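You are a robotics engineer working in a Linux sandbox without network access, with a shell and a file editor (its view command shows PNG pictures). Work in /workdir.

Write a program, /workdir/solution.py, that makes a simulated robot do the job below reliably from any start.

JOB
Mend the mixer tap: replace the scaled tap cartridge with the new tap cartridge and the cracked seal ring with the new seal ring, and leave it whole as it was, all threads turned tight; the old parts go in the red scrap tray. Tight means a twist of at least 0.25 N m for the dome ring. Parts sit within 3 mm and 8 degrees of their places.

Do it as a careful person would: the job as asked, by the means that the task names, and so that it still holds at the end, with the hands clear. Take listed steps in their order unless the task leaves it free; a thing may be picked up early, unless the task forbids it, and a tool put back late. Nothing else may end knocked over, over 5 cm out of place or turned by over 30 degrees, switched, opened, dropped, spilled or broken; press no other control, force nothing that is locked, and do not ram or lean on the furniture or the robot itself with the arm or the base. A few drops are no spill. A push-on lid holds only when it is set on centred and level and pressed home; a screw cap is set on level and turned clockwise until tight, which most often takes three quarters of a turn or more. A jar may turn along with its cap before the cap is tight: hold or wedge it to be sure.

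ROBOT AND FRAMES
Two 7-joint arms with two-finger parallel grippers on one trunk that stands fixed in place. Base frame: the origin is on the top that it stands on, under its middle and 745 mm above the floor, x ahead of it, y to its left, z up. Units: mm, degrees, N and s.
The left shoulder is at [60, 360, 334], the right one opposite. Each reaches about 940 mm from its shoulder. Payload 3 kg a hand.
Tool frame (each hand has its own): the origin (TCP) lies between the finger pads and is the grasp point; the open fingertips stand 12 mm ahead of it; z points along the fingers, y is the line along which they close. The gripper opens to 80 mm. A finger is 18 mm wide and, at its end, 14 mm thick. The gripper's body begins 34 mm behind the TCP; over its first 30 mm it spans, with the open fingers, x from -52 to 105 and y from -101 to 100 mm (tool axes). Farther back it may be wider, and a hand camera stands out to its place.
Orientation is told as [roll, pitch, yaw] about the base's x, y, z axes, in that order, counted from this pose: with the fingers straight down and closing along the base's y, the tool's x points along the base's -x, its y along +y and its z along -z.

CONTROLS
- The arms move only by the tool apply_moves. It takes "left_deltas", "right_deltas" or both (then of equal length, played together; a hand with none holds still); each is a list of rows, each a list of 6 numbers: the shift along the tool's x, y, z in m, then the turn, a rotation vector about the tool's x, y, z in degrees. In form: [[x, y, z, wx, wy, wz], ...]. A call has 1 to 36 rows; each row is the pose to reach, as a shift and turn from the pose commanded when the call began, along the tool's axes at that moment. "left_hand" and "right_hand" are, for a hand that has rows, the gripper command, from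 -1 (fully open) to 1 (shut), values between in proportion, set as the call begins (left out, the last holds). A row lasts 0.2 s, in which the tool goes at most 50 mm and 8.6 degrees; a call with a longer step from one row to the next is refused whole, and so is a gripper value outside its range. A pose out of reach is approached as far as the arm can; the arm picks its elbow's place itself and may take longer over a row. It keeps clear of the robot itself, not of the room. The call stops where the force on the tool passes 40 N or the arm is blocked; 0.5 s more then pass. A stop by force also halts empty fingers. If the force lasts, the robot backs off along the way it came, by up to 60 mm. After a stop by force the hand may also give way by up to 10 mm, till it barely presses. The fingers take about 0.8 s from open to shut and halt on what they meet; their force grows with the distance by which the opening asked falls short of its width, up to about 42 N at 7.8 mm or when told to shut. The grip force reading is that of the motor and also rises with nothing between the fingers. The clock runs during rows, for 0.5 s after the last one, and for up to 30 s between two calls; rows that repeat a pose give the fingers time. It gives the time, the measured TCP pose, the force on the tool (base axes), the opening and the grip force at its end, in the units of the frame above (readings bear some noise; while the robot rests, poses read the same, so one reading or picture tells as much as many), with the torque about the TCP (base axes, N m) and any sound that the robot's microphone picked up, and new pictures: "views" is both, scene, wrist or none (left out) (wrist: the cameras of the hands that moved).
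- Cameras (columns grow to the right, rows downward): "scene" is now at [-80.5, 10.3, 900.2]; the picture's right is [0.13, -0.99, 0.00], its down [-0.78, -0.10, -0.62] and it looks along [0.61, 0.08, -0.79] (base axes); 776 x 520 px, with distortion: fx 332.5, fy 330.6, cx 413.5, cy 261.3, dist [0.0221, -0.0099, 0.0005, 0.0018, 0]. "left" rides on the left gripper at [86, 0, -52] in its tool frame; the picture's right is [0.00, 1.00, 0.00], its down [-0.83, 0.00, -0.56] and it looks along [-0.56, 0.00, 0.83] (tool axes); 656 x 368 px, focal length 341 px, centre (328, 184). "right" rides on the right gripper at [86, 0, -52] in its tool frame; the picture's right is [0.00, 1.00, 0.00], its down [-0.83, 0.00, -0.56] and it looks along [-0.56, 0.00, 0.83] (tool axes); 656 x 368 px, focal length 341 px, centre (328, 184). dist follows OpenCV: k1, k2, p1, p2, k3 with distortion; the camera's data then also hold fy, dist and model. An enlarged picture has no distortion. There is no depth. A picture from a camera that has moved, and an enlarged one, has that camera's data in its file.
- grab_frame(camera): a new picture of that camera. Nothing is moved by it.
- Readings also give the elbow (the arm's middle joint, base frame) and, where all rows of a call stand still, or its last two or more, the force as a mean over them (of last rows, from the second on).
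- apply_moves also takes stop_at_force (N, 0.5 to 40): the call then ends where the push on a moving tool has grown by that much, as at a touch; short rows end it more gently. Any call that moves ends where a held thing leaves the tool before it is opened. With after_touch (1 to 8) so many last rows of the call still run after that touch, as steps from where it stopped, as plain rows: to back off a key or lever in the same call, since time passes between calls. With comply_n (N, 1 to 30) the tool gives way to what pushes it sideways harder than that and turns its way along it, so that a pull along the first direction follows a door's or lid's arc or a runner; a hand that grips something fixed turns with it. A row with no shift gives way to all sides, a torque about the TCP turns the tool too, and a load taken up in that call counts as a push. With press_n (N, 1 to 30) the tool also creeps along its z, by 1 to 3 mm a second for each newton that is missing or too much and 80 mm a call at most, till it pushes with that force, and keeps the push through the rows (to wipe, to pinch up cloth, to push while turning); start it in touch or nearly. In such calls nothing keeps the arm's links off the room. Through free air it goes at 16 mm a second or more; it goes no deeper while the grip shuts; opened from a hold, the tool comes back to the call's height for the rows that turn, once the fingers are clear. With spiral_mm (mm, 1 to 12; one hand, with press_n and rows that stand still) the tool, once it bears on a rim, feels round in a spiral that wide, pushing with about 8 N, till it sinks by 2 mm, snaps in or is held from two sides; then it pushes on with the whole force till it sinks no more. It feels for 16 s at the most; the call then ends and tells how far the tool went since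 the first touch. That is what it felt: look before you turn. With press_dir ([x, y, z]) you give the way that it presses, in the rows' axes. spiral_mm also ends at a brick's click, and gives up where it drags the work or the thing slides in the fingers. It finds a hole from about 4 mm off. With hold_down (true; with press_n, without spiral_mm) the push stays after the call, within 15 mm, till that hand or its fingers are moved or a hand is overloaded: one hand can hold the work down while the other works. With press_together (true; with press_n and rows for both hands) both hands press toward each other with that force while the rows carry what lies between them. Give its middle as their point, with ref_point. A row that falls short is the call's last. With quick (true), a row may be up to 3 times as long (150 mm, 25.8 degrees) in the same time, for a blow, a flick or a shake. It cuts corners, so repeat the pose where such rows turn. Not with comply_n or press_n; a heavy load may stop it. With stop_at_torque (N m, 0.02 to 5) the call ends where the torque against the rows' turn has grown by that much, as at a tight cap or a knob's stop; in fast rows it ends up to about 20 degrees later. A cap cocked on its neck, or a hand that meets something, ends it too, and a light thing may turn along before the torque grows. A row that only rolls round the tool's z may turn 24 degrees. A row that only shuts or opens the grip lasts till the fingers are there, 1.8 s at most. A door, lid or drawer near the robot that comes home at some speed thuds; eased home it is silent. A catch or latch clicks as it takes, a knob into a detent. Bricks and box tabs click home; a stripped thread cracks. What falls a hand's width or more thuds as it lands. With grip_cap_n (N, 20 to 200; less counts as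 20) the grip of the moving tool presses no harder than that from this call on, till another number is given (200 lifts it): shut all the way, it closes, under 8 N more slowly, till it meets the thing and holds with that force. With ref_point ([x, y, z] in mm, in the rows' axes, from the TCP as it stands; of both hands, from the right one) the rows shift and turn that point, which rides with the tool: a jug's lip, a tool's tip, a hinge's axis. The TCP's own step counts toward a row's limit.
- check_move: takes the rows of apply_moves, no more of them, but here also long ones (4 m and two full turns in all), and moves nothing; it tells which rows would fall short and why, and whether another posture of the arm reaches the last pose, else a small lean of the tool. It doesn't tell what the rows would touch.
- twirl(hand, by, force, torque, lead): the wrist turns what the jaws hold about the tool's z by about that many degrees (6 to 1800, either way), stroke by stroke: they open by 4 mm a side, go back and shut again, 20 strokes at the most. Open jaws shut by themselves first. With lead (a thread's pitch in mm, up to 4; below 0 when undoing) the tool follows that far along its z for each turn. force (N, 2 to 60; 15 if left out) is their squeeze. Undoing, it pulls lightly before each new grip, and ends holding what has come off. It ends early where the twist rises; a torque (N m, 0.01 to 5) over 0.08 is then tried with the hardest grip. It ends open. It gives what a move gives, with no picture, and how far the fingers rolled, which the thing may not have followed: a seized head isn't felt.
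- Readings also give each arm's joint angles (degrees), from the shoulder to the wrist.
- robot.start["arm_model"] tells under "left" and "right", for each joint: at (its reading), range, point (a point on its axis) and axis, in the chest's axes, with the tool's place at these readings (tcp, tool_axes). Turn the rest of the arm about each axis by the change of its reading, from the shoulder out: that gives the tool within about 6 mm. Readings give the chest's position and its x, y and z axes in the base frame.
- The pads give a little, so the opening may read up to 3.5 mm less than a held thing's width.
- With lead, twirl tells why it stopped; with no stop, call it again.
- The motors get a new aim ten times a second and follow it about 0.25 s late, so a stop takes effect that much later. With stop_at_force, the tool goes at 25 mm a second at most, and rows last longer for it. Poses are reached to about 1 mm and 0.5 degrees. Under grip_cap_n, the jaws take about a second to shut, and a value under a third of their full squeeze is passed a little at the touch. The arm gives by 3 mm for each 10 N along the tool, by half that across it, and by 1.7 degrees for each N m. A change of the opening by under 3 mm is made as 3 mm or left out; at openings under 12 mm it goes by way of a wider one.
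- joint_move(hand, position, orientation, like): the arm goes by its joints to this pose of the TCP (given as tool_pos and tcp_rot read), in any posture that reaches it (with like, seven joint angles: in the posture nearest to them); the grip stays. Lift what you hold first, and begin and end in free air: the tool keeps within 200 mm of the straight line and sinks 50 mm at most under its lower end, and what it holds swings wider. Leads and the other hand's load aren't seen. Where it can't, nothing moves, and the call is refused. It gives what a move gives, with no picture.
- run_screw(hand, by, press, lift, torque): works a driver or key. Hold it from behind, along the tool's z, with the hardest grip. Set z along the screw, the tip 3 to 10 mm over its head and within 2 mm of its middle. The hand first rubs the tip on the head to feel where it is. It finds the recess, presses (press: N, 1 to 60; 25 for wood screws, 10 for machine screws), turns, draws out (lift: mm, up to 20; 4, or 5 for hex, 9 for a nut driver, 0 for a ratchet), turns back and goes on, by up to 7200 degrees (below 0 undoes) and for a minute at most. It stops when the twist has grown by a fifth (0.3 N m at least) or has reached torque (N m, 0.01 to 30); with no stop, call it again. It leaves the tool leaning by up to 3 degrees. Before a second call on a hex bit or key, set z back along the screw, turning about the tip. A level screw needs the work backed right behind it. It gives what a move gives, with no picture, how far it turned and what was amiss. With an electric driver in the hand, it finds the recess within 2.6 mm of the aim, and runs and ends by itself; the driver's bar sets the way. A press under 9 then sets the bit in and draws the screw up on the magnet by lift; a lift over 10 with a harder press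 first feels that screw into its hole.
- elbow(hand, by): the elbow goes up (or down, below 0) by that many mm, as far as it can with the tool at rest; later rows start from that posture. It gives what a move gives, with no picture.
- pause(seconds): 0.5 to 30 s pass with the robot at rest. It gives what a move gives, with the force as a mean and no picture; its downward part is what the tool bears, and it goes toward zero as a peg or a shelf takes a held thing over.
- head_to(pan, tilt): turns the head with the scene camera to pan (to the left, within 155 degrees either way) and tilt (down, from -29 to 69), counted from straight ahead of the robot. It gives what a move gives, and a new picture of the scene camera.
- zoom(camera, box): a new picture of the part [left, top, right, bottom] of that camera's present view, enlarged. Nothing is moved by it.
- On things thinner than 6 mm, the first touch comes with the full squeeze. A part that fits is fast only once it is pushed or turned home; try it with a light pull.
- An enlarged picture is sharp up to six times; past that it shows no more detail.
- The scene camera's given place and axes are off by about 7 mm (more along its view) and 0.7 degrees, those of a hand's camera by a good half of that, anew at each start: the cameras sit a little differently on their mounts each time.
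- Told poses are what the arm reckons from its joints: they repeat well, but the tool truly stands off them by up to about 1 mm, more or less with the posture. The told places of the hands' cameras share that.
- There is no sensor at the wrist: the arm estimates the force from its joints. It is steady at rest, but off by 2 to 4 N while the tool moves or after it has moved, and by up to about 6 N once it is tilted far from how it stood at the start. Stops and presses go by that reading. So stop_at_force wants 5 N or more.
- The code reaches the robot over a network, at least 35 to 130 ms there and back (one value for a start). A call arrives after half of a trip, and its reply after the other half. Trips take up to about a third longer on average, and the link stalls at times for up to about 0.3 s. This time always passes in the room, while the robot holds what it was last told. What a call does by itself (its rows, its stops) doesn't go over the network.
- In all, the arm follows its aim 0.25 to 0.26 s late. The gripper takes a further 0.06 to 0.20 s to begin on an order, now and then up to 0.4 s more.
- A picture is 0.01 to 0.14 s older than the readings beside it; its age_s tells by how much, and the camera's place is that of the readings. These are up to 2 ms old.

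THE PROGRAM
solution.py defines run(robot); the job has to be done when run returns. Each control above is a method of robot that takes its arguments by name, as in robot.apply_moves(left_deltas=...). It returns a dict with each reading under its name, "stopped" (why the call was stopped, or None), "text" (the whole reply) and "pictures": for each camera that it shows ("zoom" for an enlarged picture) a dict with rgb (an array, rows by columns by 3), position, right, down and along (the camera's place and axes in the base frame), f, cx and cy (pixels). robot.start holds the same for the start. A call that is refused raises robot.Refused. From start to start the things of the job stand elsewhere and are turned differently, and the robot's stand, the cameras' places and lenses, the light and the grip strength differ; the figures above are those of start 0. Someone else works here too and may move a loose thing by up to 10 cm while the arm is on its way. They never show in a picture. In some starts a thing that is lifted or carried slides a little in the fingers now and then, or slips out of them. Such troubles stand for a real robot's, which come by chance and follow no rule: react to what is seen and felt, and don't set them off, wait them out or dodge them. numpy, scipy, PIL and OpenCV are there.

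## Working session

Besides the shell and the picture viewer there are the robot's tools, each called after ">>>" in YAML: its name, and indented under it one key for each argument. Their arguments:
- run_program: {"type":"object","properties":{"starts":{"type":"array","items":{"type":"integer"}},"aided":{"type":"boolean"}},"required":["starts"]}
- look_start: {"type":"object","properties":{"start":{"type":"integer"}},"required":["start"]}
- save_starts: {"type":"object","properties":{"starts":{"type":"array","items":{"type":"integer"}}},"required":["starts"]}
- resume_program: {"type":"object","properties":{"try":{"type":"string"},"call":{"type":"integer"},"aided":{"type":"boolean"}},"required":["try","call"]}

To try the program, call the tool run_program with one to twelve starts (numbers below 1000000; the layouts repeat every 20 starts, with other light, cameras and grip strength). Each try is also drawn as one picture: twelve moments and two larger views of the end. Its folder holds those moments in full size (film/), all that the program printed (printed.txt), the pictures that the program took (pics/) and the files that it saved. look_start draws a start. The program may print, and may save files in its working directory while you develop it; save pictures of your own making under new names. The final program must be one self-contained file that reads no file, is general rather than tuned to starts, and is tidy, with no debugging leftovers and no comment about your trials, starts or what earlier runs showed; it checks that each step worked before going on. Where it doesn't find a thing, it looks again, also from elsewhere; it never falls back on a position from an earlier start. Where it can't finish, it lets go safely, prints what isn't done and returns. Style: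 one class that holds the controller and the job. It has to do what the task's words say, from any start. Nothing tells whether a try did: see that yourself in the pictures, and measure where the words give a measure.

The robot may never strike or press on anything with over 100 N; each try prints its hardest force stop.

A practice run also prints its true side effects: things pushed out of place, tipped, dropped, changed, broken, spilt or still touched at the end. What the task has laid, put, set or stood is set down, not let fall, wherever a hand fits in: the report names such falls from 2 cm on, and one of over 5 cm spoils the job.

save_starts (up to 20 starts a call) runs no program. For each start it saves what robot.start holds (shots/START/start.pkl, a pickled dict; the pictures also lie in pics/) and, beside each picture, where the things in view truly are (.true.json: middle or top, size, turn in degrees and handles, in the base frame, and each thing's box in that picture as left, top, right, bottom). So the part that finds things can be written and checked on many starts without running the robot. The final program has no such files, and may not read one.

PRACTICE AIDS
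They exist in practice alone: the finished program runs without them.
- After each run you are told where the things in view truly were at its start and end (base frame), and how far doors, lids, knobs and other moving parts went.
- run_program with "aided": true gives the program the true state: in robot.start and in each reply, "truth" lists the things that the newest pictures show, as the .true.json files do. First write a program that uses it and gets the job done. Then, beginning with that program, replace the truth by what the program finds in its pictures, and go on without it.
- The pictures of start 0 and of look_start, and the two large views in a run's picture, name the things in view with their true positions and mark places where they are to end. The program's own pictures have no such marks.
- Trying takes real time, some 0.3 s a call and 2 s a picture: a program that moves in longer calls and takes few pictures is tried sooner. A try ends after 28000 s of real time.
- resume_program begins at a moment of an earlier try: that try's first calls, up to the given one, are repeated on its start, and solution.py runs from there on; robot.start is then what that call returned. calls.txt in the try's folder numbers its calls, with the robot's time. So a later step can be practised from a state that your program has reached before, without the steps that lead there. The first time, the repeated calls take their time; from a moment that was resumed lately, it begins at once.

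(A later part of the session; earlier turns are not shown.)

```bash
cd /workdir; sed -n 1,470p src/d_job.py
```

```text
# ---------------------------------------------------------------- the job

class TapMender:
    """Drives the arms and does the job. The right hand works; the left fetches what is out of its reach."""

    def __init__(self, robot):
        self.robot, self.reading, self.mounts = robot, dict(robot.start), {}
        self.hand, self.aim, self.sounds = "left", None, ""
        self.held, self.in_hand, self.way = None, None, None
        all_round, finely, square = range(0, 360, 15), range(0, 360, 10), (90, 0, 180, 270)
        cartridge_leans = [((0, 30, 60), 0), (all_round, -90), (all_round, -60)]
        self.table = make_thing("table", TABLE)
        self.table.pose = np.eye(4)
        self.board = make_thing("board", BOARD + TAP, BOARD_BULK, [(range(0, 360, 4), 0)])
        self.tap = make_thing("tap", TAP)
        self.tray = make_thing("scrap tray", TRAY, TRAY_BULK, [(range(0, 180, 8), 0)])
        self.leaflet = make_thing("leaflet", LEAFLET, LEAFLET_BULK, [(range(0, 360, 4), 0)])
        self.lever = make_thing(
            "lever", LEVER, LEVER[:2], [(finely, 0), (finely, 184), (finely, 10, 90), (finely, 10, -90)],
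            seat=115.0, grips=grips([14.5], 44.6, (90, 270, 60, 120, 240, 300)),
            under_grips=grips([8], 44.6, (60, 120, 240, 300), pitch=180),
            righting_grip=grips([2], 44.6, [0], pitch=70)[0])
        self.dome = make_thing(
            "dome ring", DOME, DOME[:1], [([0], 0), ([0], 180), (all_round, 90)],
            seat=86.0, grips=grips([14.5], 49.0, all_round), under_grips=grips([9], 49.0, all_round, pitch=180),
            righting_grip=grips([9], 49.0, [0], pitch=70)[0])
        self.old_cartridge = make_thing(
            "old cartridge", cartridge_shape(ANY, ANY, ANY), None, cartridge_leans, (BLUE, -1, 0.04),
            seat=64.0, grips=grips([63.5], 8.0, square))
        self.cartridge = make_thing(
            "new cartridge", cartridge_shape(BLUE, WHITE, BRASS), None, cartridge_leans, (BLUE, -1, 1),
            seat=64.0, grips=grips([63.5], 8.0, square), righting_grip=grips([46], 24.1, [0], pitch=70)[0])
        self.old_seal = make_thing(
            "old seal ring", seal_shape(ANY, ANY), None, [([0], 0)], (GREEN, -1, 0.015),
            seat=96.2, grips=grips([8, 11.7], 37.0, all_round, give=27))
        self.seal = make_thing(
            "new seal ring", seal_shape(GREEN, NOT_GREEN), None, [([0], 0)], (GREEN, 0.015, 1),
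            seat=96.2, grips=grips([8, 11.7], 37.0, all_round, give=22),
            righting_grip=grips([3], 37.0, [0], pitch=70, give=22)[0],
            wall_grips=grips([14.5], 7.7, all_round, aside=14.1, spare=6.6))
        self.parts = [self.lever, self.dome, self.old_cartridge, self.cartridge, self.old_seal, self.seal]
        self.things = [self.table, self.board, self.tap, self.tray, self.leaflet] + self.parts
        self.seals, self.stack = self.parts[4:], [self.cartridge, self.seal, self.dome, self.lever]
        self.jobs = [self.old_seal, self.old_cartridge] + self.stack + [self.tray]
        self.surveyed, self.done, self.tries = False, [], 0

    # ------------------------------------------------------------ driving the hand in use

    @staticmethod
    def require(condition, trouble):
        if not condition:
            raise RuntimeError(trouble)

    def read(self, name):
        return np.array(self.reading[f"{self.hand}_{name}"], float)

    def tool(self):
        attitude = Rotation.from_euler("xyz", self.read("tcp_rot"), degrees=True).as_matrix()
        return frame(self.read("tool_pos"), 0, attitude @ DOWN)

    def heading(self):
        return posture(self.hand, self.aim)[3]

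    def elbow_swing(self):
        return abs(self.read("joint angles")[2])

    def pressing(self):
        return np.linalg.norm(self.read("wrist_force")) > 5.5

    def play(self, rows, **options):
        """Plays rows and keeps track of the commanded pose and the load; tells whether the call ended early."""
        reply = self.robot.apply_moves(**{f"{self.hand}_deltas": rows}, **options)
        self.reading.update(reply)
        self.sounds += str(reply.get("heard") or "")
        aim, thing = after_row(self.aim, rows[-1]), self.held
        lag = row_to(aim, self.tool())
        stopped = bool(self.reading["stopped"] or np.linalg.norm(lag[:3]) > 0.012 or np.linalg.norm(lag[3:]) > 6)
        self.aim = after_row(aim, lag, 1.0 if stopped else 0.0 if self.pressing() else 0.35)
        if thing:
            thing.pose = self.tool() @ self.in_hand
            if self.read("grip_width") < self.way.widths[0]:
                self.lose(thing)
        return stopped

    def lose(self, thing):
        """Notes that the held part has fallen, and may have knocked those below it."""
        self.held = None
        for part in [thing] + self.neighbours(thing):
            part.lost = True
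        raise RuntimeError(f"the {thing.name} slipped out of the fingers")

    def move(self, goals, step=40.0, **options):
        """Leads the tool through these poses, dwelling at the corners; tells whether it was stopped on the way."""
        path = [pose for here, there in zip([self.aim] + goals, goals)
                for pose in between(self.hand, here, there, step) + [there]][:-1]
        while path:
            rows = [row_to(self.aim, pose) for pose in path[:36]]
            count = next((k for k, row in enumerate(rows) if np.linalg.norm(row[3:]) > 165), len(rows))
            if self.play(rows[:count], **options):
                return True
            path = path[count:]
        return False

    def feel(self, goal, step=5.0, force=12):
        """Goes toward a pose until the tool meets something; gives the height by which it stays above it."""
        self.move([goal], step, stop_at_force=force)
        return self.tool()[2, 3] - goal[2, 3]

    def roll(self, degrees, rise=0.0, step=20.0, **options):
        """Turns the upright tool anticlockwise about its axis; tells whether it was stopped."""
        shares = np.linspace(0, 1, int(np.ceil(abs(degrees) / step)) + 1)[1:]
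        return self.play([[0, 0, -rise * share / 1000, 0, 0, -degrees * share] for share in shares], **options)

    def set_opening(self, opening):
        self.play([[0.0] * 6], **{f"{self.hand}_hand": float(np.clip(1 - opening / 40, -1, 1))})

    def relax(self):
        """Gives way until the tool no longer presses on anything."""
        for _ in range(3):
            if self.pressing():
                self.move([frame(self.read("wrist_force") / [7, 7, 3.3]) @ self.aim], 3)

    def let_go(self):
        self.relax()
        self.held = None
        if self.way:
            self.set_opening(self.way.opening)
            self.way = None

    # ------------------------------------------------------------ keeping clear

    def obstacles(self, *without):
        return [shape for thing in self.things if thing.pose is not None and thing not in without
                for shape in placed(thing.bulk, thing.pose)]

    def standing(self):
        """The obstacles that rise above the board."""
        return [shape for shape in self.obstacles(self.held) if shape.high[2] > BOARD_TOP + 2]

    def arm_parts(self, tool, opening):
        return [*placed(finger_shape(round(opening)) + PALM, tool), *placed(SLEEVE, forearm_pose(self.hand, tool))]

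    def load_parts(self, tool):
        return list(placed(self.held.bulk, tool @ self.in_hand)) if self.held else []

    def is_clear(self, tools, obstacles, opening, margin=12):
        return all(gap(part, shape) > margin for tool in tools
                   for part in self.arm_parts(tool, opening) + self.load_parts(tool) for shape in obstacles)

    def travel(self, goal):
        """Goes up, across and down to a pose, no higher than it takes to pass everything."""
        obstacles, opening = self.obstacles(self.held), float(self.read("grip_width"))
        for height in range(100, 420, 10):
            over = [raised(pose, max(0, height - pose[2, 3])) for pose in (self.aim, goal)]
            if self.is_clear(over + between(self.hand, *over, 15), obstacles, opening):
                corners = [pose for pose, last in zip(over + [goal], [self.aim] + over) if not np.allclose(pose, last)]
                self.require(not self.move(corners, 25 if self.held else 40), "the arm was stopped on its way")
                self.require(np.linalg.norm(self.tool()[:3, 3] - goal[:3, 3]) < 8, "the arm fell short")
                return
        raise RuntimeError("there is no clear way for the hand")

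    def reaches(self, goal):
        rows = [row_to(self.aim, pose) for pose in between(self.hand, self.aim, goal, 100)[::-3][::-1]]
        return "fall short" not in self.robot.check_move(**{f"{self.hand}_deltas": rows})["text"]

    def choose(self, options, thing, level, room, surcharge=lambda tool: 0.0):
        """The best of (cost, tool pose, opening, tag) options at which the hand and its load fit in, or None.

        What rises above the level and is nearer than room adds to the cost.
        """
        obstacles, best, least = self.obstacles(thing), None, np.inf
        standing = np.array([shape.high[2] > level + 2 for shape in obstacles])
        for cost, tool, opening, tag in sorted(options, key=lambda option: option[0]):
            if cost >= least or not in_range(self.hand, tool):
                continue
            for rise in (0, 25, 60):
                arm, load = self.arm_parts(raised(tool, rise), opening), self.load_parts(raised(tool, rise))
                gaps = np.array([min(gap(part, shape) for part in (arm + load if high else arm))
                                 for shape, high in zip(obstacles, standing)])
                cost += np.sum(np.maximum(room - gaps[standing], 0) ** 2) if gaps.min() > 1 else np.inf
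                if cost >= least:
                    break
            if cost < least:
                cost += surcharge(tool)
            if cost < least and (tilt(tool) > 165 or self.reaches(tool)):
                best, least = (tool, tag), cost
        return best

    def straighten(self, place):
        """Goes by the joints to a place high above the table, so that the elbow is up again."""
        self.move([raised(self.aim, place[2] - self.aim[2, 3])])
        self.reading.update(self.robot.joint_move(hand=self.hand, position=place, orientation=[0, 0, 0],
                                                  like=[0, 0, 0, 115, 0, 70, 0]))
        self.aim = self.tool()

    def park(self):
        """Takes the arm out of the way."""
        place = [560.0, 520.0 if self.hand == "left" else -520.0, 400.0]
        if self.elbow_swing() < 70:
            self.travel(tool_pose(*place, 0))
        if self.elbow_swing() > 45:
            self.straighten(place)

    def switch(self, hand, way=None, in_hand=None):
        self.hand, self.way, self.in_hand = hand, way, in_hand
        self.aim = self.tool()

    def use(self, hand):
        """Hands the work to this arm, with the other one out of the way."""
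        if hand != self.hand:
            self.park()
            self.switch(hand)

    # ------------------------------------------------------------ looking

    def look(self):
        view = make_view(self.robot.grab_frame(camera=self.hand)["pictures"][self.hand], self.mounts.get(self.hand))
        view.fingers = [(finger_shape(round(float(self.read("grip_width")))), self.tool())]
        return view

    def look_round(self, point, headings):
        """Views from as near a point as the arm turns freely at, at headings from the wrist's middle."""
        views, obstacles, outward = [], self.obstacles(), at_height(point - SHOULDERS[self.hand], 0)
        span = np.linalg.norm(outward)
        point = point + outward * (np.clip(span, 300 + 0.7 * point[2], 796) / span - 1)
        headings = middle_heading(self.hand, point) + np.array(headings)
        for heading in headings[::1 if self.heading() < headings.mean() else -1]:
            goal = tool_pose(*point, heading)
            while not self.is_clear([goal], obstacles, 80):
                goal = raised(goal, 10)
            self.travel(goal)
            if self.read("grip_width") < 75:
                self.set_opening(80)
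            views.append(self.look())
        return views

    def screen(self, views, thing):
        """Tells the views what may hide the thing."""
        others = [other for other in self.things[2:] if other is not thing and other.pose is not None]
        for view in views:
            view.screens = view.fingers + [(other.bulk, other.pose) for other in others]

    def ground(self, point):
        """The height of the flat top on which something would come to lie at this point."""
        tops = [shape for thing in (self.board, self.tap, self.tray) if thing.pose is not None
                for shape in placed(thing.bulk[:2 if thing is self.board else 1], thing.pose)]
        return max((top.high[2] for top in tops if (top.planes @ np.r_[point[:2], top.high[2] - 1.5, 1]).max() < 0),
                   default=0.0)

    def at_hand(self, places):
        """Tells which places lie on the board or on the table close to it, ahead of the robot."""
        x, y, _ = np.moveaxis(moved(np.linalg.inv(self.board.pose), places), -1, 0)
        return (np.abs(x) < 400) & (y > -200) & (y < 400) & (places[..., 0] > 120)

    def seeds(self, thing, view, centre, radius):
        """Poses in which the view may show the thing, each slid along its ray onto the ground there."""
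        def allowed(places):
            near = (np.linalg.norm(places[..., :2] - centre[:2], axis=-1) < radius) & self.at_hand(places)
            for other in (self.leaflet, self.tap):
                if other is not thing and other.pose is not None:
                    near[near] = ~hidden(places[near], view.pose[:3, 3], other.bulk, other.pose)
            return near

        for pose in search(thing.looks, [raised(rest, BOARD_TOP) for rest in thing.rests], view, allowed):
            middle = moved(pose, middle_of(thing.looks))
            ray = middle - view.pose[:3, 3]
            yield frame(ray / ray[2] * (self.ground(middle) - BOARD_TOP)) @ pose

    def perches(self, thing):
        """Poses in which a part may sit on the tap or, for the old seal ring, on the old cartridge."""
        if not hasattr(thing, "seat"):
            return []
        bases = [self.seat(thing)]
        if thing is self.old_seal and self.old_cartridge.pose is not None:
            bases.append(self.old_cartridge.pose @ frame(CARTRIDGE_SHOULDER * UP))
        rise, lean = (12, 25) if thing in self.seals else (22, 10)
        places = [frame(z * UP) for z in (0, 5, 10, 16, 24, 32)] + leant_all_round(rise, lean)
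        return [base @ place for base in bases for place in places]

    def plausible(self, thing, pose, views):
        """Tells whether a pose has the thing's colour and doesn't lie within something else."""
        tone, least, most = thing.hue
        nested = [self.old_cartridge, self.old_seal]
        main, others = next(placed(thing.bulk, pose)), self.obstacles(*(nested if thing in nested else [thing]))
        free = self.on_tap(pose) or all(gap(main, shape) > -7 for shape in others)
        return free and self.at_hand(pose[:3, 3]) and least < tint(thing.looks, pose, views, tone) < most

    def spot(self, thing, views, centre, radius, ruled_out=()):
        """The pose of a thing in these views, or None where they don't show it."""
        def ranked(poses, slack, reaches, so_far=()):
            fits = [fit(thing.looks, pose, views, slack, reaches) for pose in poses]
            scored = [(likeness(thing.looks, pose, views), pose) for pose in fits if self.plausible(thing, pose, views)
                      and all(np.linalg.norm(pose[:3, 3] - point) > 10 for point in ruled_out)]
            return sorted([*so_far, *scored], key=lambda pair: -pair[0]) or [(0.0, None)]

        self.screen(views, thing)
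        loosely = [5, 5, 4, 4, 4, 8], (12, 8, 5, 3, 2, 2)
        found = ranked([] if thing.pose is None else [thing.pose], [3, 3, 3, 2, 2, 4], (8, 5, 3, 2, 2))
        for view in [None] + views:
            if found[0][0] < (0.62 if thing.lost else 0.52):
                guesses = self.seeds(thing, view, centre, radius) if view else self.perches(thing)
                found = ranked(guesses, *loosely, found)
        if thing.lost and found[0][0] < 0.55:
            guesses = [pose for score, level in found[:3] if score for pose in tipped(thing, level)]
            found = ranked(guesses, *loosely, found)
        score, pose = found[0]
        if score and thing is self.cartridge and not self.on_tap(pose):
            turns = [fit(thing.looks, pose @ frame(yaw=yaw), views, [1, 1, 1, 1, 1, 8], (6, 3, 2))
                     for yaw in range(0, 360, 15)]
            pose = max(turns, key=lambda turned: np.sum(edges_found(thing.looks, turned, views) - 0.4))
        if score and tilt(pose) < 5:
            score, pose = ranked([frame(pose[:3, 3], bearing(pose[:3, 0]))], [2, 2, 2, 0, 0, 3], (4, 3, 2, 2))[0]
        thing.score = score
        return pose if score > 0.35 else None

    def refit_tap(self, views):
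        self.screen(views, self.tap)
        pose = fit(TAP, self.tap.pose, views, [2, 2, 0, 0, 0, 1], (6, 4, 3, 2, 2))
        if likeness(TAP, pose, views) < 0.28:
            self.mounts.pop(self.hand)
            raise RuntimeError("the tap is not where it was")
        self.tap.pose = pose

    def inspect(self, thing, hand):
        """Looks at a thing from close by and from several sides; tells whether it is there."""
        for _ in range(3):
            middle = moved(thing.pose, middle_of(thing.looks))
            at_tap = apart(middle, self.tap.pose[:3, 3]) < 30
            suits = (apart(middle, SHOULDERS[hand]) < 796) != (thing.hemmed_in % 2)
            self.use(hand if suits else other_hand(hand))
            if self.hand not in self.mounts:
                self.calibrate()
            height = max(100, moved(thing.pose, corners_of(thing.looks))[:, 2].max() + 55, 170 * (thing is self.tray))
            headings = (-100, 0, 100) if thing is self.cartridge and not at_tap else (-30, 60)
            views = self.look_round(at_height(self.tap.pose[:3, 3] if at_tap else middle, height), headings)
            if at_tap:
                self.refit_tap(views)
            if thing is self.tap:
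                return True
            thing.pose = self.spot(thing, views, middle, 160)
            if thing.pose is None:
                return False
            if np.linalg.norm(moved(thing.pose, middle_of(thing.looks)) - middle) < 25:
                return True
        return False

    def locate(self, thing, hand="right"):
        """Finds a thing, from elsewhere if it isn't where it was; ends with this hand over it if it reaches."""
        expected, finds, ruled_out = thing.pose, [], []
        lookouts = [] if expected is None else [None, at_height(expected[:3, 3], 240)]
        for lookout in lookouts + [moved(self.tap.pose, (along, 0, 300)) for along in (0, 140, -120)]:
            if lookout is not None:
                thing.lost = True
                self.use("right")
                thing.pose = self.spot(thing, self.look_round(lookout, ALL_SIDES), lookout, 450, ruled_out)
            if thing.pose is not None:
                ruled_out.append(thing.pose[:3, 3])
                if self.inspect(thing, hand):
                    finds.append((thing.score, thing.pose))
                    if thing.score > 0.47 or not thing.lost and np.linalg.norm((thing.pose - expected)[:3, 3]) < 4:
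                        break
        thing.score, thing.pose = max(finds, key=lambda find: find[0], default=(0.0, None))
        self.require(finds, f"the {thing.name} is not to be seen")
        thing.lost = False

    def confirm(self, thing):
        """Takes a last look, from where the hand is, that a thing hasn't been moved."""
        view = self.look()
        self.screen([view], thing)
        fits = [fit(thing.looks, thing.pose, [view], slack, (6, 4, 3, 2))
                for slack in ([0.5, 0.5, 0, 0, 0, 0.5], [2, 2, 2, 0, 0, 2])]
        there = any(likeness(thing.looks, pose, [view]) > 0.55 * thing.score for pose in fits
                    if np.linalg.norm((pose - fits[0])[:3, 3]) < 3)
        self.require(there or self.on_tap(thing.pose), f"the {thing.name} has moved")
        thing.pose = fits[0]

    def find_board(self):
        """Finds the board roughly with the head's camera; gives the view that showed it."""
        height, width = self.robot.start["pictures"]["scene"]["rgb"].shape[:2]
        solids = [BOARD[0], TAP[0]]
        for pan in (None, 0, 35, -35):
            if pan is not None:
                self.robot.head_to(pan=pan, tilt=52)
            view = make_view(self.robot.zoom(camera="scene", box=[0, 0, width, height])["pictures"]["zoom"])
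            seeds = search(solids, self.board.rests, view, lambda p: (np.abs(p[..., :2] - [500, 0]) < 400).all(-1))
            fits = [fit(solids, raised(pose, -pose[2, 3]), [view], [10, 10, 0, 0, 0, 4], (5, 3, 2)) for pose in seeds]
            scores = [likeness(solids, pose, [view]) for pose in fits]
            if max(scores, default=0) > 0.22:
                self.board.pose = self.tap.pose = fits[int(np.argmax(scores))]
                return view
        raise RuntimeError("the tap's board is not to be seen")

    def calibrate(self):
        """Measures the tap's place together with the mounting error of the hand's camera; gives the views."""
        views, pose = [], self.board.pose
        self.mounts.pop(self.hand, None)
        for height, reaches in ((300, (32, 24, 16, 10, 6, 4, 3)), (200, (12, 8, 5, 3, 2, 2))):
            views += self.look_round(moved(pose, height * UP), ALL_SIDES)
            self.screen(views, self.tap)
            for view in views:
                view.pose = view.told @ np.linalg.inv(views[0].told) @ views[0].pose
                view.screens.append(([lathe([(25, 60), (25, 140)], sides=12)], pose))
            pose = fit(self.board.looks, pose, views, [10, 10, 0, 0, 0, 3], reaches, [4, 4, 5, 0.5, 0.5, 0.5])
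            self.require(likeness(self.board.looks, pose, views) > 0.3, "the hand's camera doesn't show the tap")
        if self.hand == "right":
            self.board.pose = self.tap.pose = pose
        self.mounts[self.hand] = np.linalg.inv(views[0].told) @ views[0].pose
        return views

    # ------------------------------------------------------------ handling the parts

    def seat(self, thing, rise=0.0):
        return self.tap.pose @ frame((thing.seat + rise) * UP)

    def is_keyed(self, thing):
        return thing is self.lever or thing is self.cartridge

    def on_tap(self, pose):
        return pose is not None and apart(pose[:3, 3], self.tap.pose[:3, 3]) < 20 and pose[2, 3] > 55

    def is_seated(self, thing, rise=1.5):
        if not self.on_tap(thing.pose):
            return False
        off = np.linalg.inv(self.seat(thing)) @ thing.pose
        askew = self.is_keyed(thing) and abs(bearing(off[:3, 0])) > 6
        return np.hypot(*off[:2, 3]) < 2.2 and -2 < off[2, 3] < rise and tilt(off) < 5 and not askew

    def in_tray(self, thing):
        x, y, z = moved(np.linalg.inv(self.tray.pose) @ thing.pose, middle_of(thing.looks))
        return abs(x) < 58 and abs(y) < 38 and z < 44

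    def is_riding(self):
        """Tells whether the old seal ring sits on the old cartridge's neck."""
        if self.old_seal.pose is None or self.old_cartridge.pose is None:
            return False
        x, y, z = moved(np.linalg.inv(self.old_cartridge.pose), self.old_seal.pose[:3, 3])
        return np.hypot(x, y) < 12 and 25 < z < 70

    def neighbours(self, thing):
        """The loose parts that lie close to a thing, the nearest first."""
        loose = [(apart(part.pose[:3, 3], thing.pose[:3, 3]), part) for part in self.parts
                 if part is not thing and part.pose is not None and not self.on_tap(part.pose)]
        return [part for span, part in sorted(loose, key=lambda pair: pair[0]) if span < 90]

    def grip_options(self, thing, heading):
        """The proper grips on a thing as it lies; with a heading, those near to it are best."""
        on_stand = thing is self.seal and thing.pose[2, 3] > BOARD_TOP + 5 and not self.on_tap(thing.pose)
        ways = thing.wall_grips if on_stand else thing.grips + thing.under_grips
        ways = [way for way in ways if tilt(thing.pose @ way.pose) > 135]
        if thing.righting_grip and 45 < tilt(thing.pose) < 135:
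            ways = [from_above(thing.righting_grip, thing.pose)]
        for way in ways:
            tool = thing.pose @ way.pose
            turned, usual = posture(self.hand, tool)[3], middle_heading(self.hand, tool[:3, 3]) + 45
            cost = abs(turned - usual) / 10 if heading is None else abs(turned - heading)
            if self.is_keyed(thing) and tilt(thing.pose) <= 45:
                at_seat = self.seat(thing) @ way.pose
                cost += 50 * (1 + way.pose[1, 0]) + 1500 * (not in_range("right", at_seat))
            yield way.cost + cost + 1000 * abs(tool[2, 1]), tool, way.opening, way

    def grip(self, thing, way):
        """Shuts the fingers on a thing and checks that they hold it."""
        self.way = way
        self.set_opening(0)
        self.require(way.widths[0] < self.read("grip_width") < way.widths[1], f"the fingers missed the {thing.name}")

    def take(self, thing, heading=None):
        """Brings the fingers round a thing that was just seen and shuts them."""
```

```bash
cd /workdir; sed -n 470,930p src/d_job.py
```

```text
        """Brings the fingers round a thing that was just seen and shuts them."""
        heights = moved(thing.pose, corners_of(thing.looks))[:, 2]
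        best = self.choose(self.grip_options(thing, heading), thing, heights.min(), 15)
        if not best and heading is None:
            options = [(way.cost, thing.pose @ way.pose, way.opening, way) for way in pinches(thing.bulk, thing.pose)]
            best = self.choose(options, thing, heights.min(), 15)
        thing.hemmed_in = 0 if best else thing.hemmed_in + 1
        self.require(best, f"there is no room for the hand at the {thing.name}")
        tool, way = best
        self.set_opening(way.opening)
        self.travel(raised(tool, heights.max() + 30 - tool[2, 3]))
        self.confirm(thing)
        tool = thing.pose @ way.pose
        self.require(self.feel(tool) < 3, f"the fingers met something at the {thing.name}")
        self.relax()
        self.grip(thing, way)
        self.in_hand = np.linalg.inv(way.pose)
        self.in_hand[[0, 2], 3] = moved(np.linalg.inv(self.tool()), thing.pose[:3, 3])[[0, 2]]

    def pick_up(self, thing):
        riding = self.is_riding() and tilt(self.old_cartridge.pose) < 45
        if thing is self.dome and self.on_tap(thing.pose) and thing.pose[2, 3] < self.seat(thing)[2, 3] + 6:
            self.unscrew()
        else:
            self.take(thing)
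        start = self.aim
        stuck = self.move([raised(start, 14)], 2) or self.tool()[2, 3] < start[2, 3] + 10
        self.require(not stuck and self.read("wrist_force")[2] > -8, f"the {thing.name} doesn't come off")
        self.held = thing
        if thing is self.old_seal and riding:
            self.strip(start)
        else:
            self.move([raised(start, 16)], 2)

    def strip(self, start):
        """Draws the old seal ring off the cartridge's neck. It stays round where the cartridge comes along."""
        way = self.way
        for shift in (0, 0.7, -0.7, 0):
            self.move([raised(start, 46)], 2)
            if self.read("grip_width") < 33:
                return
            self.feel(raised(start, -1), 2, 8)
            self.let_go()
            self.move([start @ frame((shift, 0, 0))], 2)
            self.grip(self.old_seal, way)
            self.held = self.old_seal
        self.let_go()
        raise RuntimeError("the old seal ring clings to the old cartridge")

    def check_grip(self):
        """Looks how the held thing sits in the fingers, as it may have slid; tells whether it was made out."""
        thing, view, back = self.held, self.look(), np.linalg.inv(self.tool())
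        view.pose, view.screens = back @ view.pose, [(view.fingers[0][0], np.eye(4))]
        width, squash = float(self.read("grip_width")), np.eye(4)
        if thing in self.seals and 14 < width < 33:
            across, view.leeway = self.in_hand[1, :3], 2.5
            squash[:3, :3] -= (1 - (width + 0.8) / 37) * np.outer(across, across)
        seeds = [nudged(np.eye(4), [x, 0, z, 0, pitch, 0]) @ self.in_hand @ squash
                 for x in (0, -5, 5) for z in (0, 6) for pitch in (0, -12, 12)]
        fits = [fit(thing.looks, seeds[0], [view], [1, 0.3, 0.3, 0.5, 1, 1], (6, 4, 3, 2))]
        fits += [fit(thing.looks, seed, [view], [3, 0.3, 3, 1.5, 4, 1], (8, 5, 3, 2, 2)) for seed in seeds]
        scores = [likeness(thing.looks, pose, [view]) - 0.02 * np.linalg.norm((pose - seeds[0])[:3, 3])
                  for pose in fits]
        if max(scores[1:]) < scores[0] + 0.08:
            scores = scores[:1]
        if max(scores) > 0.3:
            self.in_hand = fits[int(np.argmax(scores))] @ np.linalg.inv(squash)
        return max(scores) > 0.3

    def righting_cost(self, thing, pose):
        """How hard it is to get at a thing with the grip that rights it, once it has settled from this pose."""
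        if not (thing.righting_grip and 45 < tilt(pose) < 135):
            return 0.0
        way = thing.righting_grip
        tool = frame(pose[:3, 3], bearing(-pose[:3, 2]), turn("y", -90)) @ way.pose
        if not (in_range("right", tool) and self.is_clear([tool], self.standing(), way.opening, 4)
                and (self.hand == "left" or self.reaches(tool))):
            return np.inf
        return 0.0 if self.is_clear([tool], self.standing(), way.opening) else 1000.0

    def setting_leans(self):
        """The tool's leans for setting its load down, the best first: upright or nearly so, else as it lay."""
        upright, plumb = posture(self.hand, np.linalg.inv(self.in_hand))[4:], np.zeros(2)
        steep = np.linalg.norm(upright)
        if steep > 80:
            return [posture(self.hand, self.aim)[4:], plumb]
        return [upright * (1 - 12 / steep), upright * (1 - 25 / steep), plumb] if steep > 45 else [upright, plumb]

    def put_down(self, places, room, headings, into=None):
        """Sets the held thing down at the best of these (cost, point) places."""
        thing = self.held
        options, present = [], self.heading()
        for (rank, lean), heading in product(enumerate(self.setting_leans()), headings):
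            tool = tool_pose(0, 0, 0, heading, *lean)
            hand_room = 13.5 + np.linalg.norm(lean) / 12
            lowest = min(moved(tool @ self.in_hand, corners_of(thing.bulk))[:, 2].min(), -hand_room)
            foot = at_height(moved(tool @ self.in_hand, middle_of(thing.looks)), lowest)
            for cost, point in places:
                wanted = bearing(point - SHOULDERS[self.hand]) if lean[1] > 30 else present
                options.append((cost + 3000 * rank + abs(wrapped(heading - wanted)) / 5, frame(point - foot) @ tool,
                                self.way.opening, None))
        best = self.choose(options, thing, max(point[2] for _, point in places), room,
                           lambda tool: 0.0 if into else self.righting_cost(thing, tool @ self.in_hand))
        self.require(best, f"there is no room to set the {thing.name} down")
        tool, place = best[0], best[0] @ self.in_hand
        self.travel(raised(tool, max(30, 105 - tool[2, 3])))
        if into:
            self.confirm(into)
        if thing not in self.seals:
            self.check_grip()
        lack = self.feel(self.holding_at(place, 4)) + 4
        self.require(lack < 15, f"the {thing.name} met something on its way down")
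        if not self.reading["stopped"]:
            self.feel(self.holding_at(place, -1), 1, 8)
        self.let_go()
        if tilt(thing.pose) <= 45:
            thing.pose = frame(at_height(thing.pose[:3, 3], self.ground(thing.pose[:3, 3])), bearing(thing.pose[:3, 0]))

    def put_aside(self):
        """Sets the held thing down on a free part of the board, if possible one that both arms reach."""
        points = moved(self.board.pose, [(x, y, BOARD_TOP) for x in range(-210, 211, 30) for y in range(-100, 81, 30)])
        free = np.min([np.linalg.norm(points[:, None, :2] - shape.points[::3, :2], axis=2).min(1)
                       for shape in self.standing()], axis=0)
        places = []
        for point, room in zip(points[free > 22], free[free > 22]):
            misses = sum(not 370 < apart(point, shoulder) < 770 for shoulder in SHOULDERS.values())
            cost = apart(point, self.held.pose[:3, 3]) + 3 * max(0, 90 - room)
            places.append((cost + 2000 * (room <= 40) + 2500 * misses, point))
        self.put_down(places, 25, range(0, 360, 15))

    def take_over(self, thing, giver):
        """Grips a part by its top, clear of the other hand, which holds it from below with its tool at giver."""
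        fingers, middle = list(placed(finger_shape(45), giver)), middle_heading(self.hand, giver[:3, 3])

        def cost(way):
            tool = thing.pose @ way.pose
            room = min(gap(mine, other) for mine in placed(finger_shape(45), tool) for other in fingers)
            return abs(posture(self.hand, tool)[3] - middle) - 40 * room

        way = min(thing.grips, key=cost)
        tool = thing.pose @ way.pose
        self.set_opening(70)
        self.travel(tool @ frame(-120 * UP))
        self.require(not self.move([tool], 5, stop_at_force=12), "the hands got in each other's way")
        self.grip(thing, way)
        self.in_hand = np.linalg.inv(way.pose)

    def turn_over(self):
        """Hands a part that is held from below to the other hand; where that fails, the first one keeps it."""
        thing = self.held
        self.travel(meeting_pose(self.hand))
        self.check_grip()
        giver, keeper = self.tool(), (self.hand, self.way, self.in_hand)
        thing.pose, self.held = giver @ self.in_hand, None
        self.switch(other_hand(self.hand))
        if self.attempt(f"turning the {thing.name} over", lambda: self.take_over(thing, giver)):
            taker = self.hand, self.way, self.in_hand
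            self.switch(*keeper)
            keeper = taker
        self.set_opening(70)
        self.move([self.aim @ frame(-120 * UP)], 10)
        self.park()
        self.switch(*keeper)
        self.held = thing
        self.straighten(at_height(self.aim[:3, 3], 400).tolist())

    def fetch(self, thing):
        """Ends with the right hand holding the thing from its top."""
        for _ in range(5):
            self.locate(thing)
            self.pick_up(thing)
            if self.hand == "right" and any(self.way is way for way in thing.grips):
                return
            if any(self.way is way for way in thing.under_grips):
                self.turn_over()
            self.put_aside()
        raise RuntimeError(f"the {thing.name} won't stand upright")

    def holding_at(self, pose, rise=0.0):
        """The tool's pose that has the held part in this pose, or so much above it."""
        return raised(pose @ np.linalg.inv(self.in_hand), rise)

    def insert(self, seat, hover, allowance, force=12):
        """Lines the held part up so far above its seat and leads it down, a little aside if it keeps catching."""
        for aside in ((0, 0), (0, 0), (1, 0), (-1, 0), (0, 1), (0, -1), (2, 0), (-2, 0)):
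            self.move([self.holding_at(seat, hover)], 3)
            self.require(self.check_grip(), f"the {self.held.name} doesn't sit right in the fingers")
            self.move([self.holding_at(seat, hover)], 3)
            over, goal = (self.holding_at(seat, rise) @ frame((*aside, 0)) for rise in (hover - 4, -2))
            self.move([over, goal], 2.5, stop_at_force=force)
            if self.held.pose[2, 3] - seat[2, 3] < allowance:
                return
        raise RuntimeError(f"the {self.held.name} doesn't go to its seat")

    def facing(self, point, heading):
        """The upright pose at a point that a held round part has when the tool is at this heading."""
        return frame(point, heading - posture(self.hand, np.linalg.inv(self.in_hand))[3])

    def regrip(self, heading):
        """Takes the dome ring anew, at the same height and this heading."""
        height = self.tool()[2, 3]
        self.let_go()
        self.roll(heading - self.heading())
        self.move([tool_pose(*self.tap.pose[:2, 3], height, heading)], 5)
        self.grip(self.dome, self.dome.grips[0])

    def unscrew(self):
        """Turns the dome ring until a light pull finds it free, and ends holding it."""
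        first = middle_heading(self.hand, self.tap.pose[:3, 3]) - 120
        self.take(self.dome, first)
        for _ in range(10):
            self.require(not self.roll(240, 1.0), "the dome ring doesn't turn")
            aim, height = self.aim, self.tool()[2, 3]
            self.move([raised(aim, 4)], 1.5)
            if self.tool()[2, 3] > height + 2.5 and self.read("wrist_force")[2] > -5:
                return
            self.move([aim], 2)
            self.regrip(first)
        raise RuntimeError("the dome ring doesn't come off its thread")

    def tighten(self):
        """Turns the dome ring down until it bears a twist well above what counts as tight."""
        first = middle_heading(self.hand, self.tap.pose[:3, 3]) + 120
        self.take(self.dome, first)
        for _ in range(14):
            slack = self.read("ft_torque")[2]
            if self.roll(-240, -1.2, 15, stop_at_torque=0.55) or self.read("ft_torque")[2] - slack > 0.35:
                twists = []
                while len(twists) < 3 or len(twists) < 9 and twists[-2] < twists[-1] < 0.7:
                    self.roll(-3, step=1)
                    twists.append(self.read("ft_torque")[2])
                if min(max(twists), max(twists) - slack) > 0.45:
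                    self.roll(1)
                    self.let_go()
                    return
            self.regrip(first)
        raise RuntimeError("the dome ring doesn't get tight")

    # ------------------------------------------------------------ the steps

    def survey(self):
        self.aim = self.tool()
        self.use("right")
        scene = self.find_board()
        views = self.calibrate()
        for part in (self.lever, self.dome, self.old_cartridge, self.old_seal):
            part.pose = self.seat(part)
        scene.fingers = []
        fit(self.board.looks, self.board.pose, [scene], np.zeros(6), (10, 6, 4, 3, 2), [4, 4, 6, 0.5, 0.5, 0.5])
        for thing in (self.leaflet, self.tray, self.cartridge, self.seal):
            thing.pose = self.spot(thing, [scene] + views[:4], self.tap.pose[:3, 3], 450)
        for thing in (self.tray, self.cartridge, self.seal):
            if thing.pose is None:
                self.locate(thing)
        self.surveyed = True

    def recover(self, thing):
        """Finds a part that has fallen or, for the old seal ring, has been carried along."""
        if thing is self.old_seal and thing.pose is None:
            thing.pose, thing.lost = self.old_cartridge.pose @ frame(CARTRIDGE_SHOULDER * UP), False
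        self.locate(thing, self.hand if thing is self.old_seal else "right")

    def make_room(self, thing):
        """Sets aside the nearest part, as neither hand gets at the thing."""
        thing.hemmed_in = 0
        for other in self.neighbours(thing)[:1]:
            self.locate(other)
            self.pick_up(other)
            self.undo(other)
            self.put_aside()
            self.locate(other)

    def take_off(self, thing):
        """Takes a part off the tap and sets it aside."""
        self.locate(thing)
        if self.on_tap(thing.pose):
            self.undo(thing)
            self.pick_up(thing)
            self.put_aside()
            self.locate(thing)
        self.require(not self.on_tap(thing.pose), f"the {thing.name} is still on the tap")

    def scrap(self, thing):
        """Puts an old part in the tray. The old seal ring comes out of the tap on the old cartridge's neck."""
        self.locate(self.tray, self.scrap_hand())
        self.locate(thing, self.scrap_hand())
        riding = self.is_riding()
        lies_with_it = riding and thing is self.old_seal and tilt(thing.pose) > 45
        if not (self.in_tray(thing) and (lies_with_it or self.tries >= 4)):
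            self.pick_up(thing)
            if riding and thing is self.old_cartridge:
                self.old_seal.pose, self.old_seal.lost = None, True
            ends = [(25.0 * (39 - abs(x)), moved(self.tray.pose, (x, 0, TRAY_FLOOR)))
                    for x in (-39, 39, -33, 33, -25, 25)]
            self.put_down(ends, 7, bearing(self.tray.pose[:3, 0]) + np.arange(0, 360, 15), self.tray)
            self.locate(thing, self.hand)
        self.require(self.in_tray(thing), f"the {thing.name} isn't in the tray")
        self.done.append(thing)

    def scrap_hand(self):
        """The hand that reaches both ends of the tray."""
        far = self.tray.pose is not None and apart(self.tray.pose[:3, 3], SHOULDERS["right"]) > 765
        return "left" if far else "right"

    def undo(self, thing):
        self.done = [other for other in self.done if other is not thing]

    def hold_to(self, thing, condition, trouble):
        """Reopens a finished job where its result doesn't hold."""
        if not condition:
            self.undo(thing)
            raise RuntimeError(trouble)

    def verify(self, thing):
        """Looks whether a part that was fitted is still seated."""
        self.locate(thing)
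        self.hold_to(thing, self.is_seated(thing), f"the {thing.name} has left its seat")

    def refit(self, thing):
        """Puts a part on the tap, unless it is there, and looks whether it is seated."""
        if self.on_tap(thing.pose):
            self.locate(thing)
        if thing is self.dome or not self.is_seated(thing):
            (self.fit_cartridge, self.fit_seal, self.fit_dome, self.fit_lever)[self.stack.index(thing)]()
            self.let_go()
            self.locate(thing)
        self.require(self.is_seated(thing), f"the {thing.name} isn't seated")
        self.done.append(thing)

    def fit_cartridge(self):
        self.inspect(self.tap, "right")
        self.fetch(self.cartridge)
        self.travel(self.holding_at(self.seat(self.cartridge), 48))
        self.insert(self.seat(self.cartridge), 42, 2)

    def fit_seal(self):
        """Slips the squeezed ring over the stem, where it rounds out, and down the neck."""
        thing, heading = self.seal, bearing(self.tap.pose[:3, 0]) + 90
        self.verify(self.cartridge)
        neck = moved(self.cartridge.pose, CARTRIDGE_SHOULDER * UP)
        if self.on_tap(thing.pose):
            self.take(thing)
            self.held, heading = thing, self.heading()
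        else:
            self.fetch(thing)
            self.travel(self.holding_at(self.facing(neck, heading), 48))
            upright = self.check_grip() and abs(self.in_hand[1, 2]) < 0.12
            self.require(upright, "the new seal ring doesn't sit right in the fingers")
            self.move([self.holding_at(self.facing(neck, heading), 42)], 3)
            self.require(self.feel(self.holding_at(self.facing(neck, heading), 24), 2.5) < 3,
                         "the new seal ring misses the stem")
        self.insert(self.facing(neck, heading), 24, 7, 9)

    def fit_dome(self):
        thing = self.dome
        if not self.on_tap(thing.pose):
            self.verify(self.seal)
        if not self.is_seated(thing, 6):
            self.fetch(thing)
            seat = self.facing(self.seat(thing)[:3, 3], middle_heading(self.hand, self.tap.pose[:3, 3]) + 120)
            self.travel(self.holding_at(seat, 60))
            self.insert(seat, 54, 6.5)
            self.let_go()
        self.tighten()
        thing.pose = self.seat(thing)

    def fit_lever(self):
        thing = self.lever
        if not self.on_tap(thing.pose):
            self.locate(self.cartridge)
        self.fetch(thing)
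        seat = frame(at_height(moved(self.cartridge.pose, 60 * UP), thing.seat), bearing(self.cartridge.pose[:3, 0]))
        self.travel(self.holding_at(seat, 32))
        self.sounds = ""
        self.insert(seat, 26, 4, 22)
        for step, force in ((0.7, 34), (2, 40), (4, 40)):
            if "snap" not in self.sounds:
                self.relax()
                self.feel(raised(self.aim, -10 - 8 * step), step, force)

    def check_tray(self):
        """Looks whether the old parts still lie in the tray."""
        self.locate(self.tray, self.scrap_hand())
        for part in (self.old_cartridge, self.old_seal):
            self.locate(part, self.hand)
            self.hold_to(part, self.in_tray(part), f"the {part.name} has left the tray")
        self.done.append(self.tray)

    def job(self, thing):
        """Words and action for one of the jobs."""
        if thing is self.tray:
            return "checking the scrap tray", self.check_tray
        if thing in self.stack:
            return f"fitting the {thing.name}", lambda: self.refit(thing)
        return f"scrapping the {thing.name}", lambda: self.scrap(thing)

    def next_step(self):
        """What has to be done next, going by where the parts were last seen: words and action."""
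        if not self.surveyed:
            return "finding the tap and the parts", self.survey
        for part in self.parts:
            if part.lost:
                return f"finding the {part.name}", lambda: self.recover(part)
            if part.hemmed_in > 1:
                return f"making room at the {part.name}", lambda: self.make_room(part)
        thing = next(thing for thing in self.jobs if thing not in self.done)
        if self.is_riding() and self.old_cartridge not in self.done:
            thing = self.old_cartridge
        above = self.stack[self.stack.index(thing) + 1:] if thing in self.stack else []
        if thing not in self.stack and self.on_tap(thing.pose):
            above = self.stack
        for part in above[::-1]:
            if self.on_tap(part.pose):
                return f"taking the {part.name} off", lambda: self.take_off(part)
        return self.job(thing)

    def free_hand(self):
        """Sets down what the hand holds, if need be right where it is, and rises clear."""
        def set_aside():
            if self.held:
                self.move([raised(self.aim, 20)], 2)
                self.put_aside()

        def set_down():
            if self.held:
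                self.feel(raised(self.aim, 13 - self.aim[2, 3]))

        def rise():
            self.let_go()
            self.move([raised(self.aim, max(0, 170 - self.aim[2, 3]))], 10)
            if self.elbow_swing() > 70:
                self.park()

        for action in (set_aside, set_down, rise):
            self.attempt("freeing the hand", action)

    def attempt(self, words, action):
        try:
            action()
            return True
        except Exception as trouble:
            print(f"Trouble in {words}: {trouble}")
            return False

    def run(self):
        setbacks = []
        while len(self.done) < len(self.jobs) and len(setbacks) < 16:
            words, action = self.next_step()
            self.tries = setbacks.count(words)
            if self.tries == 6:
                break
            if not self.attempt(words, action):
                setbacks.append(words)
                self.free_hand()
        self.attempt("taking the hand clear", self.park)
        left = [self.job(thing)[0] for thing in self.jobs if thing not in self.done]
        print("Not done: " + ", ".join(left) if left else "The tap is mended.")


def run(robot):
    TapMender(robot).run()
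```

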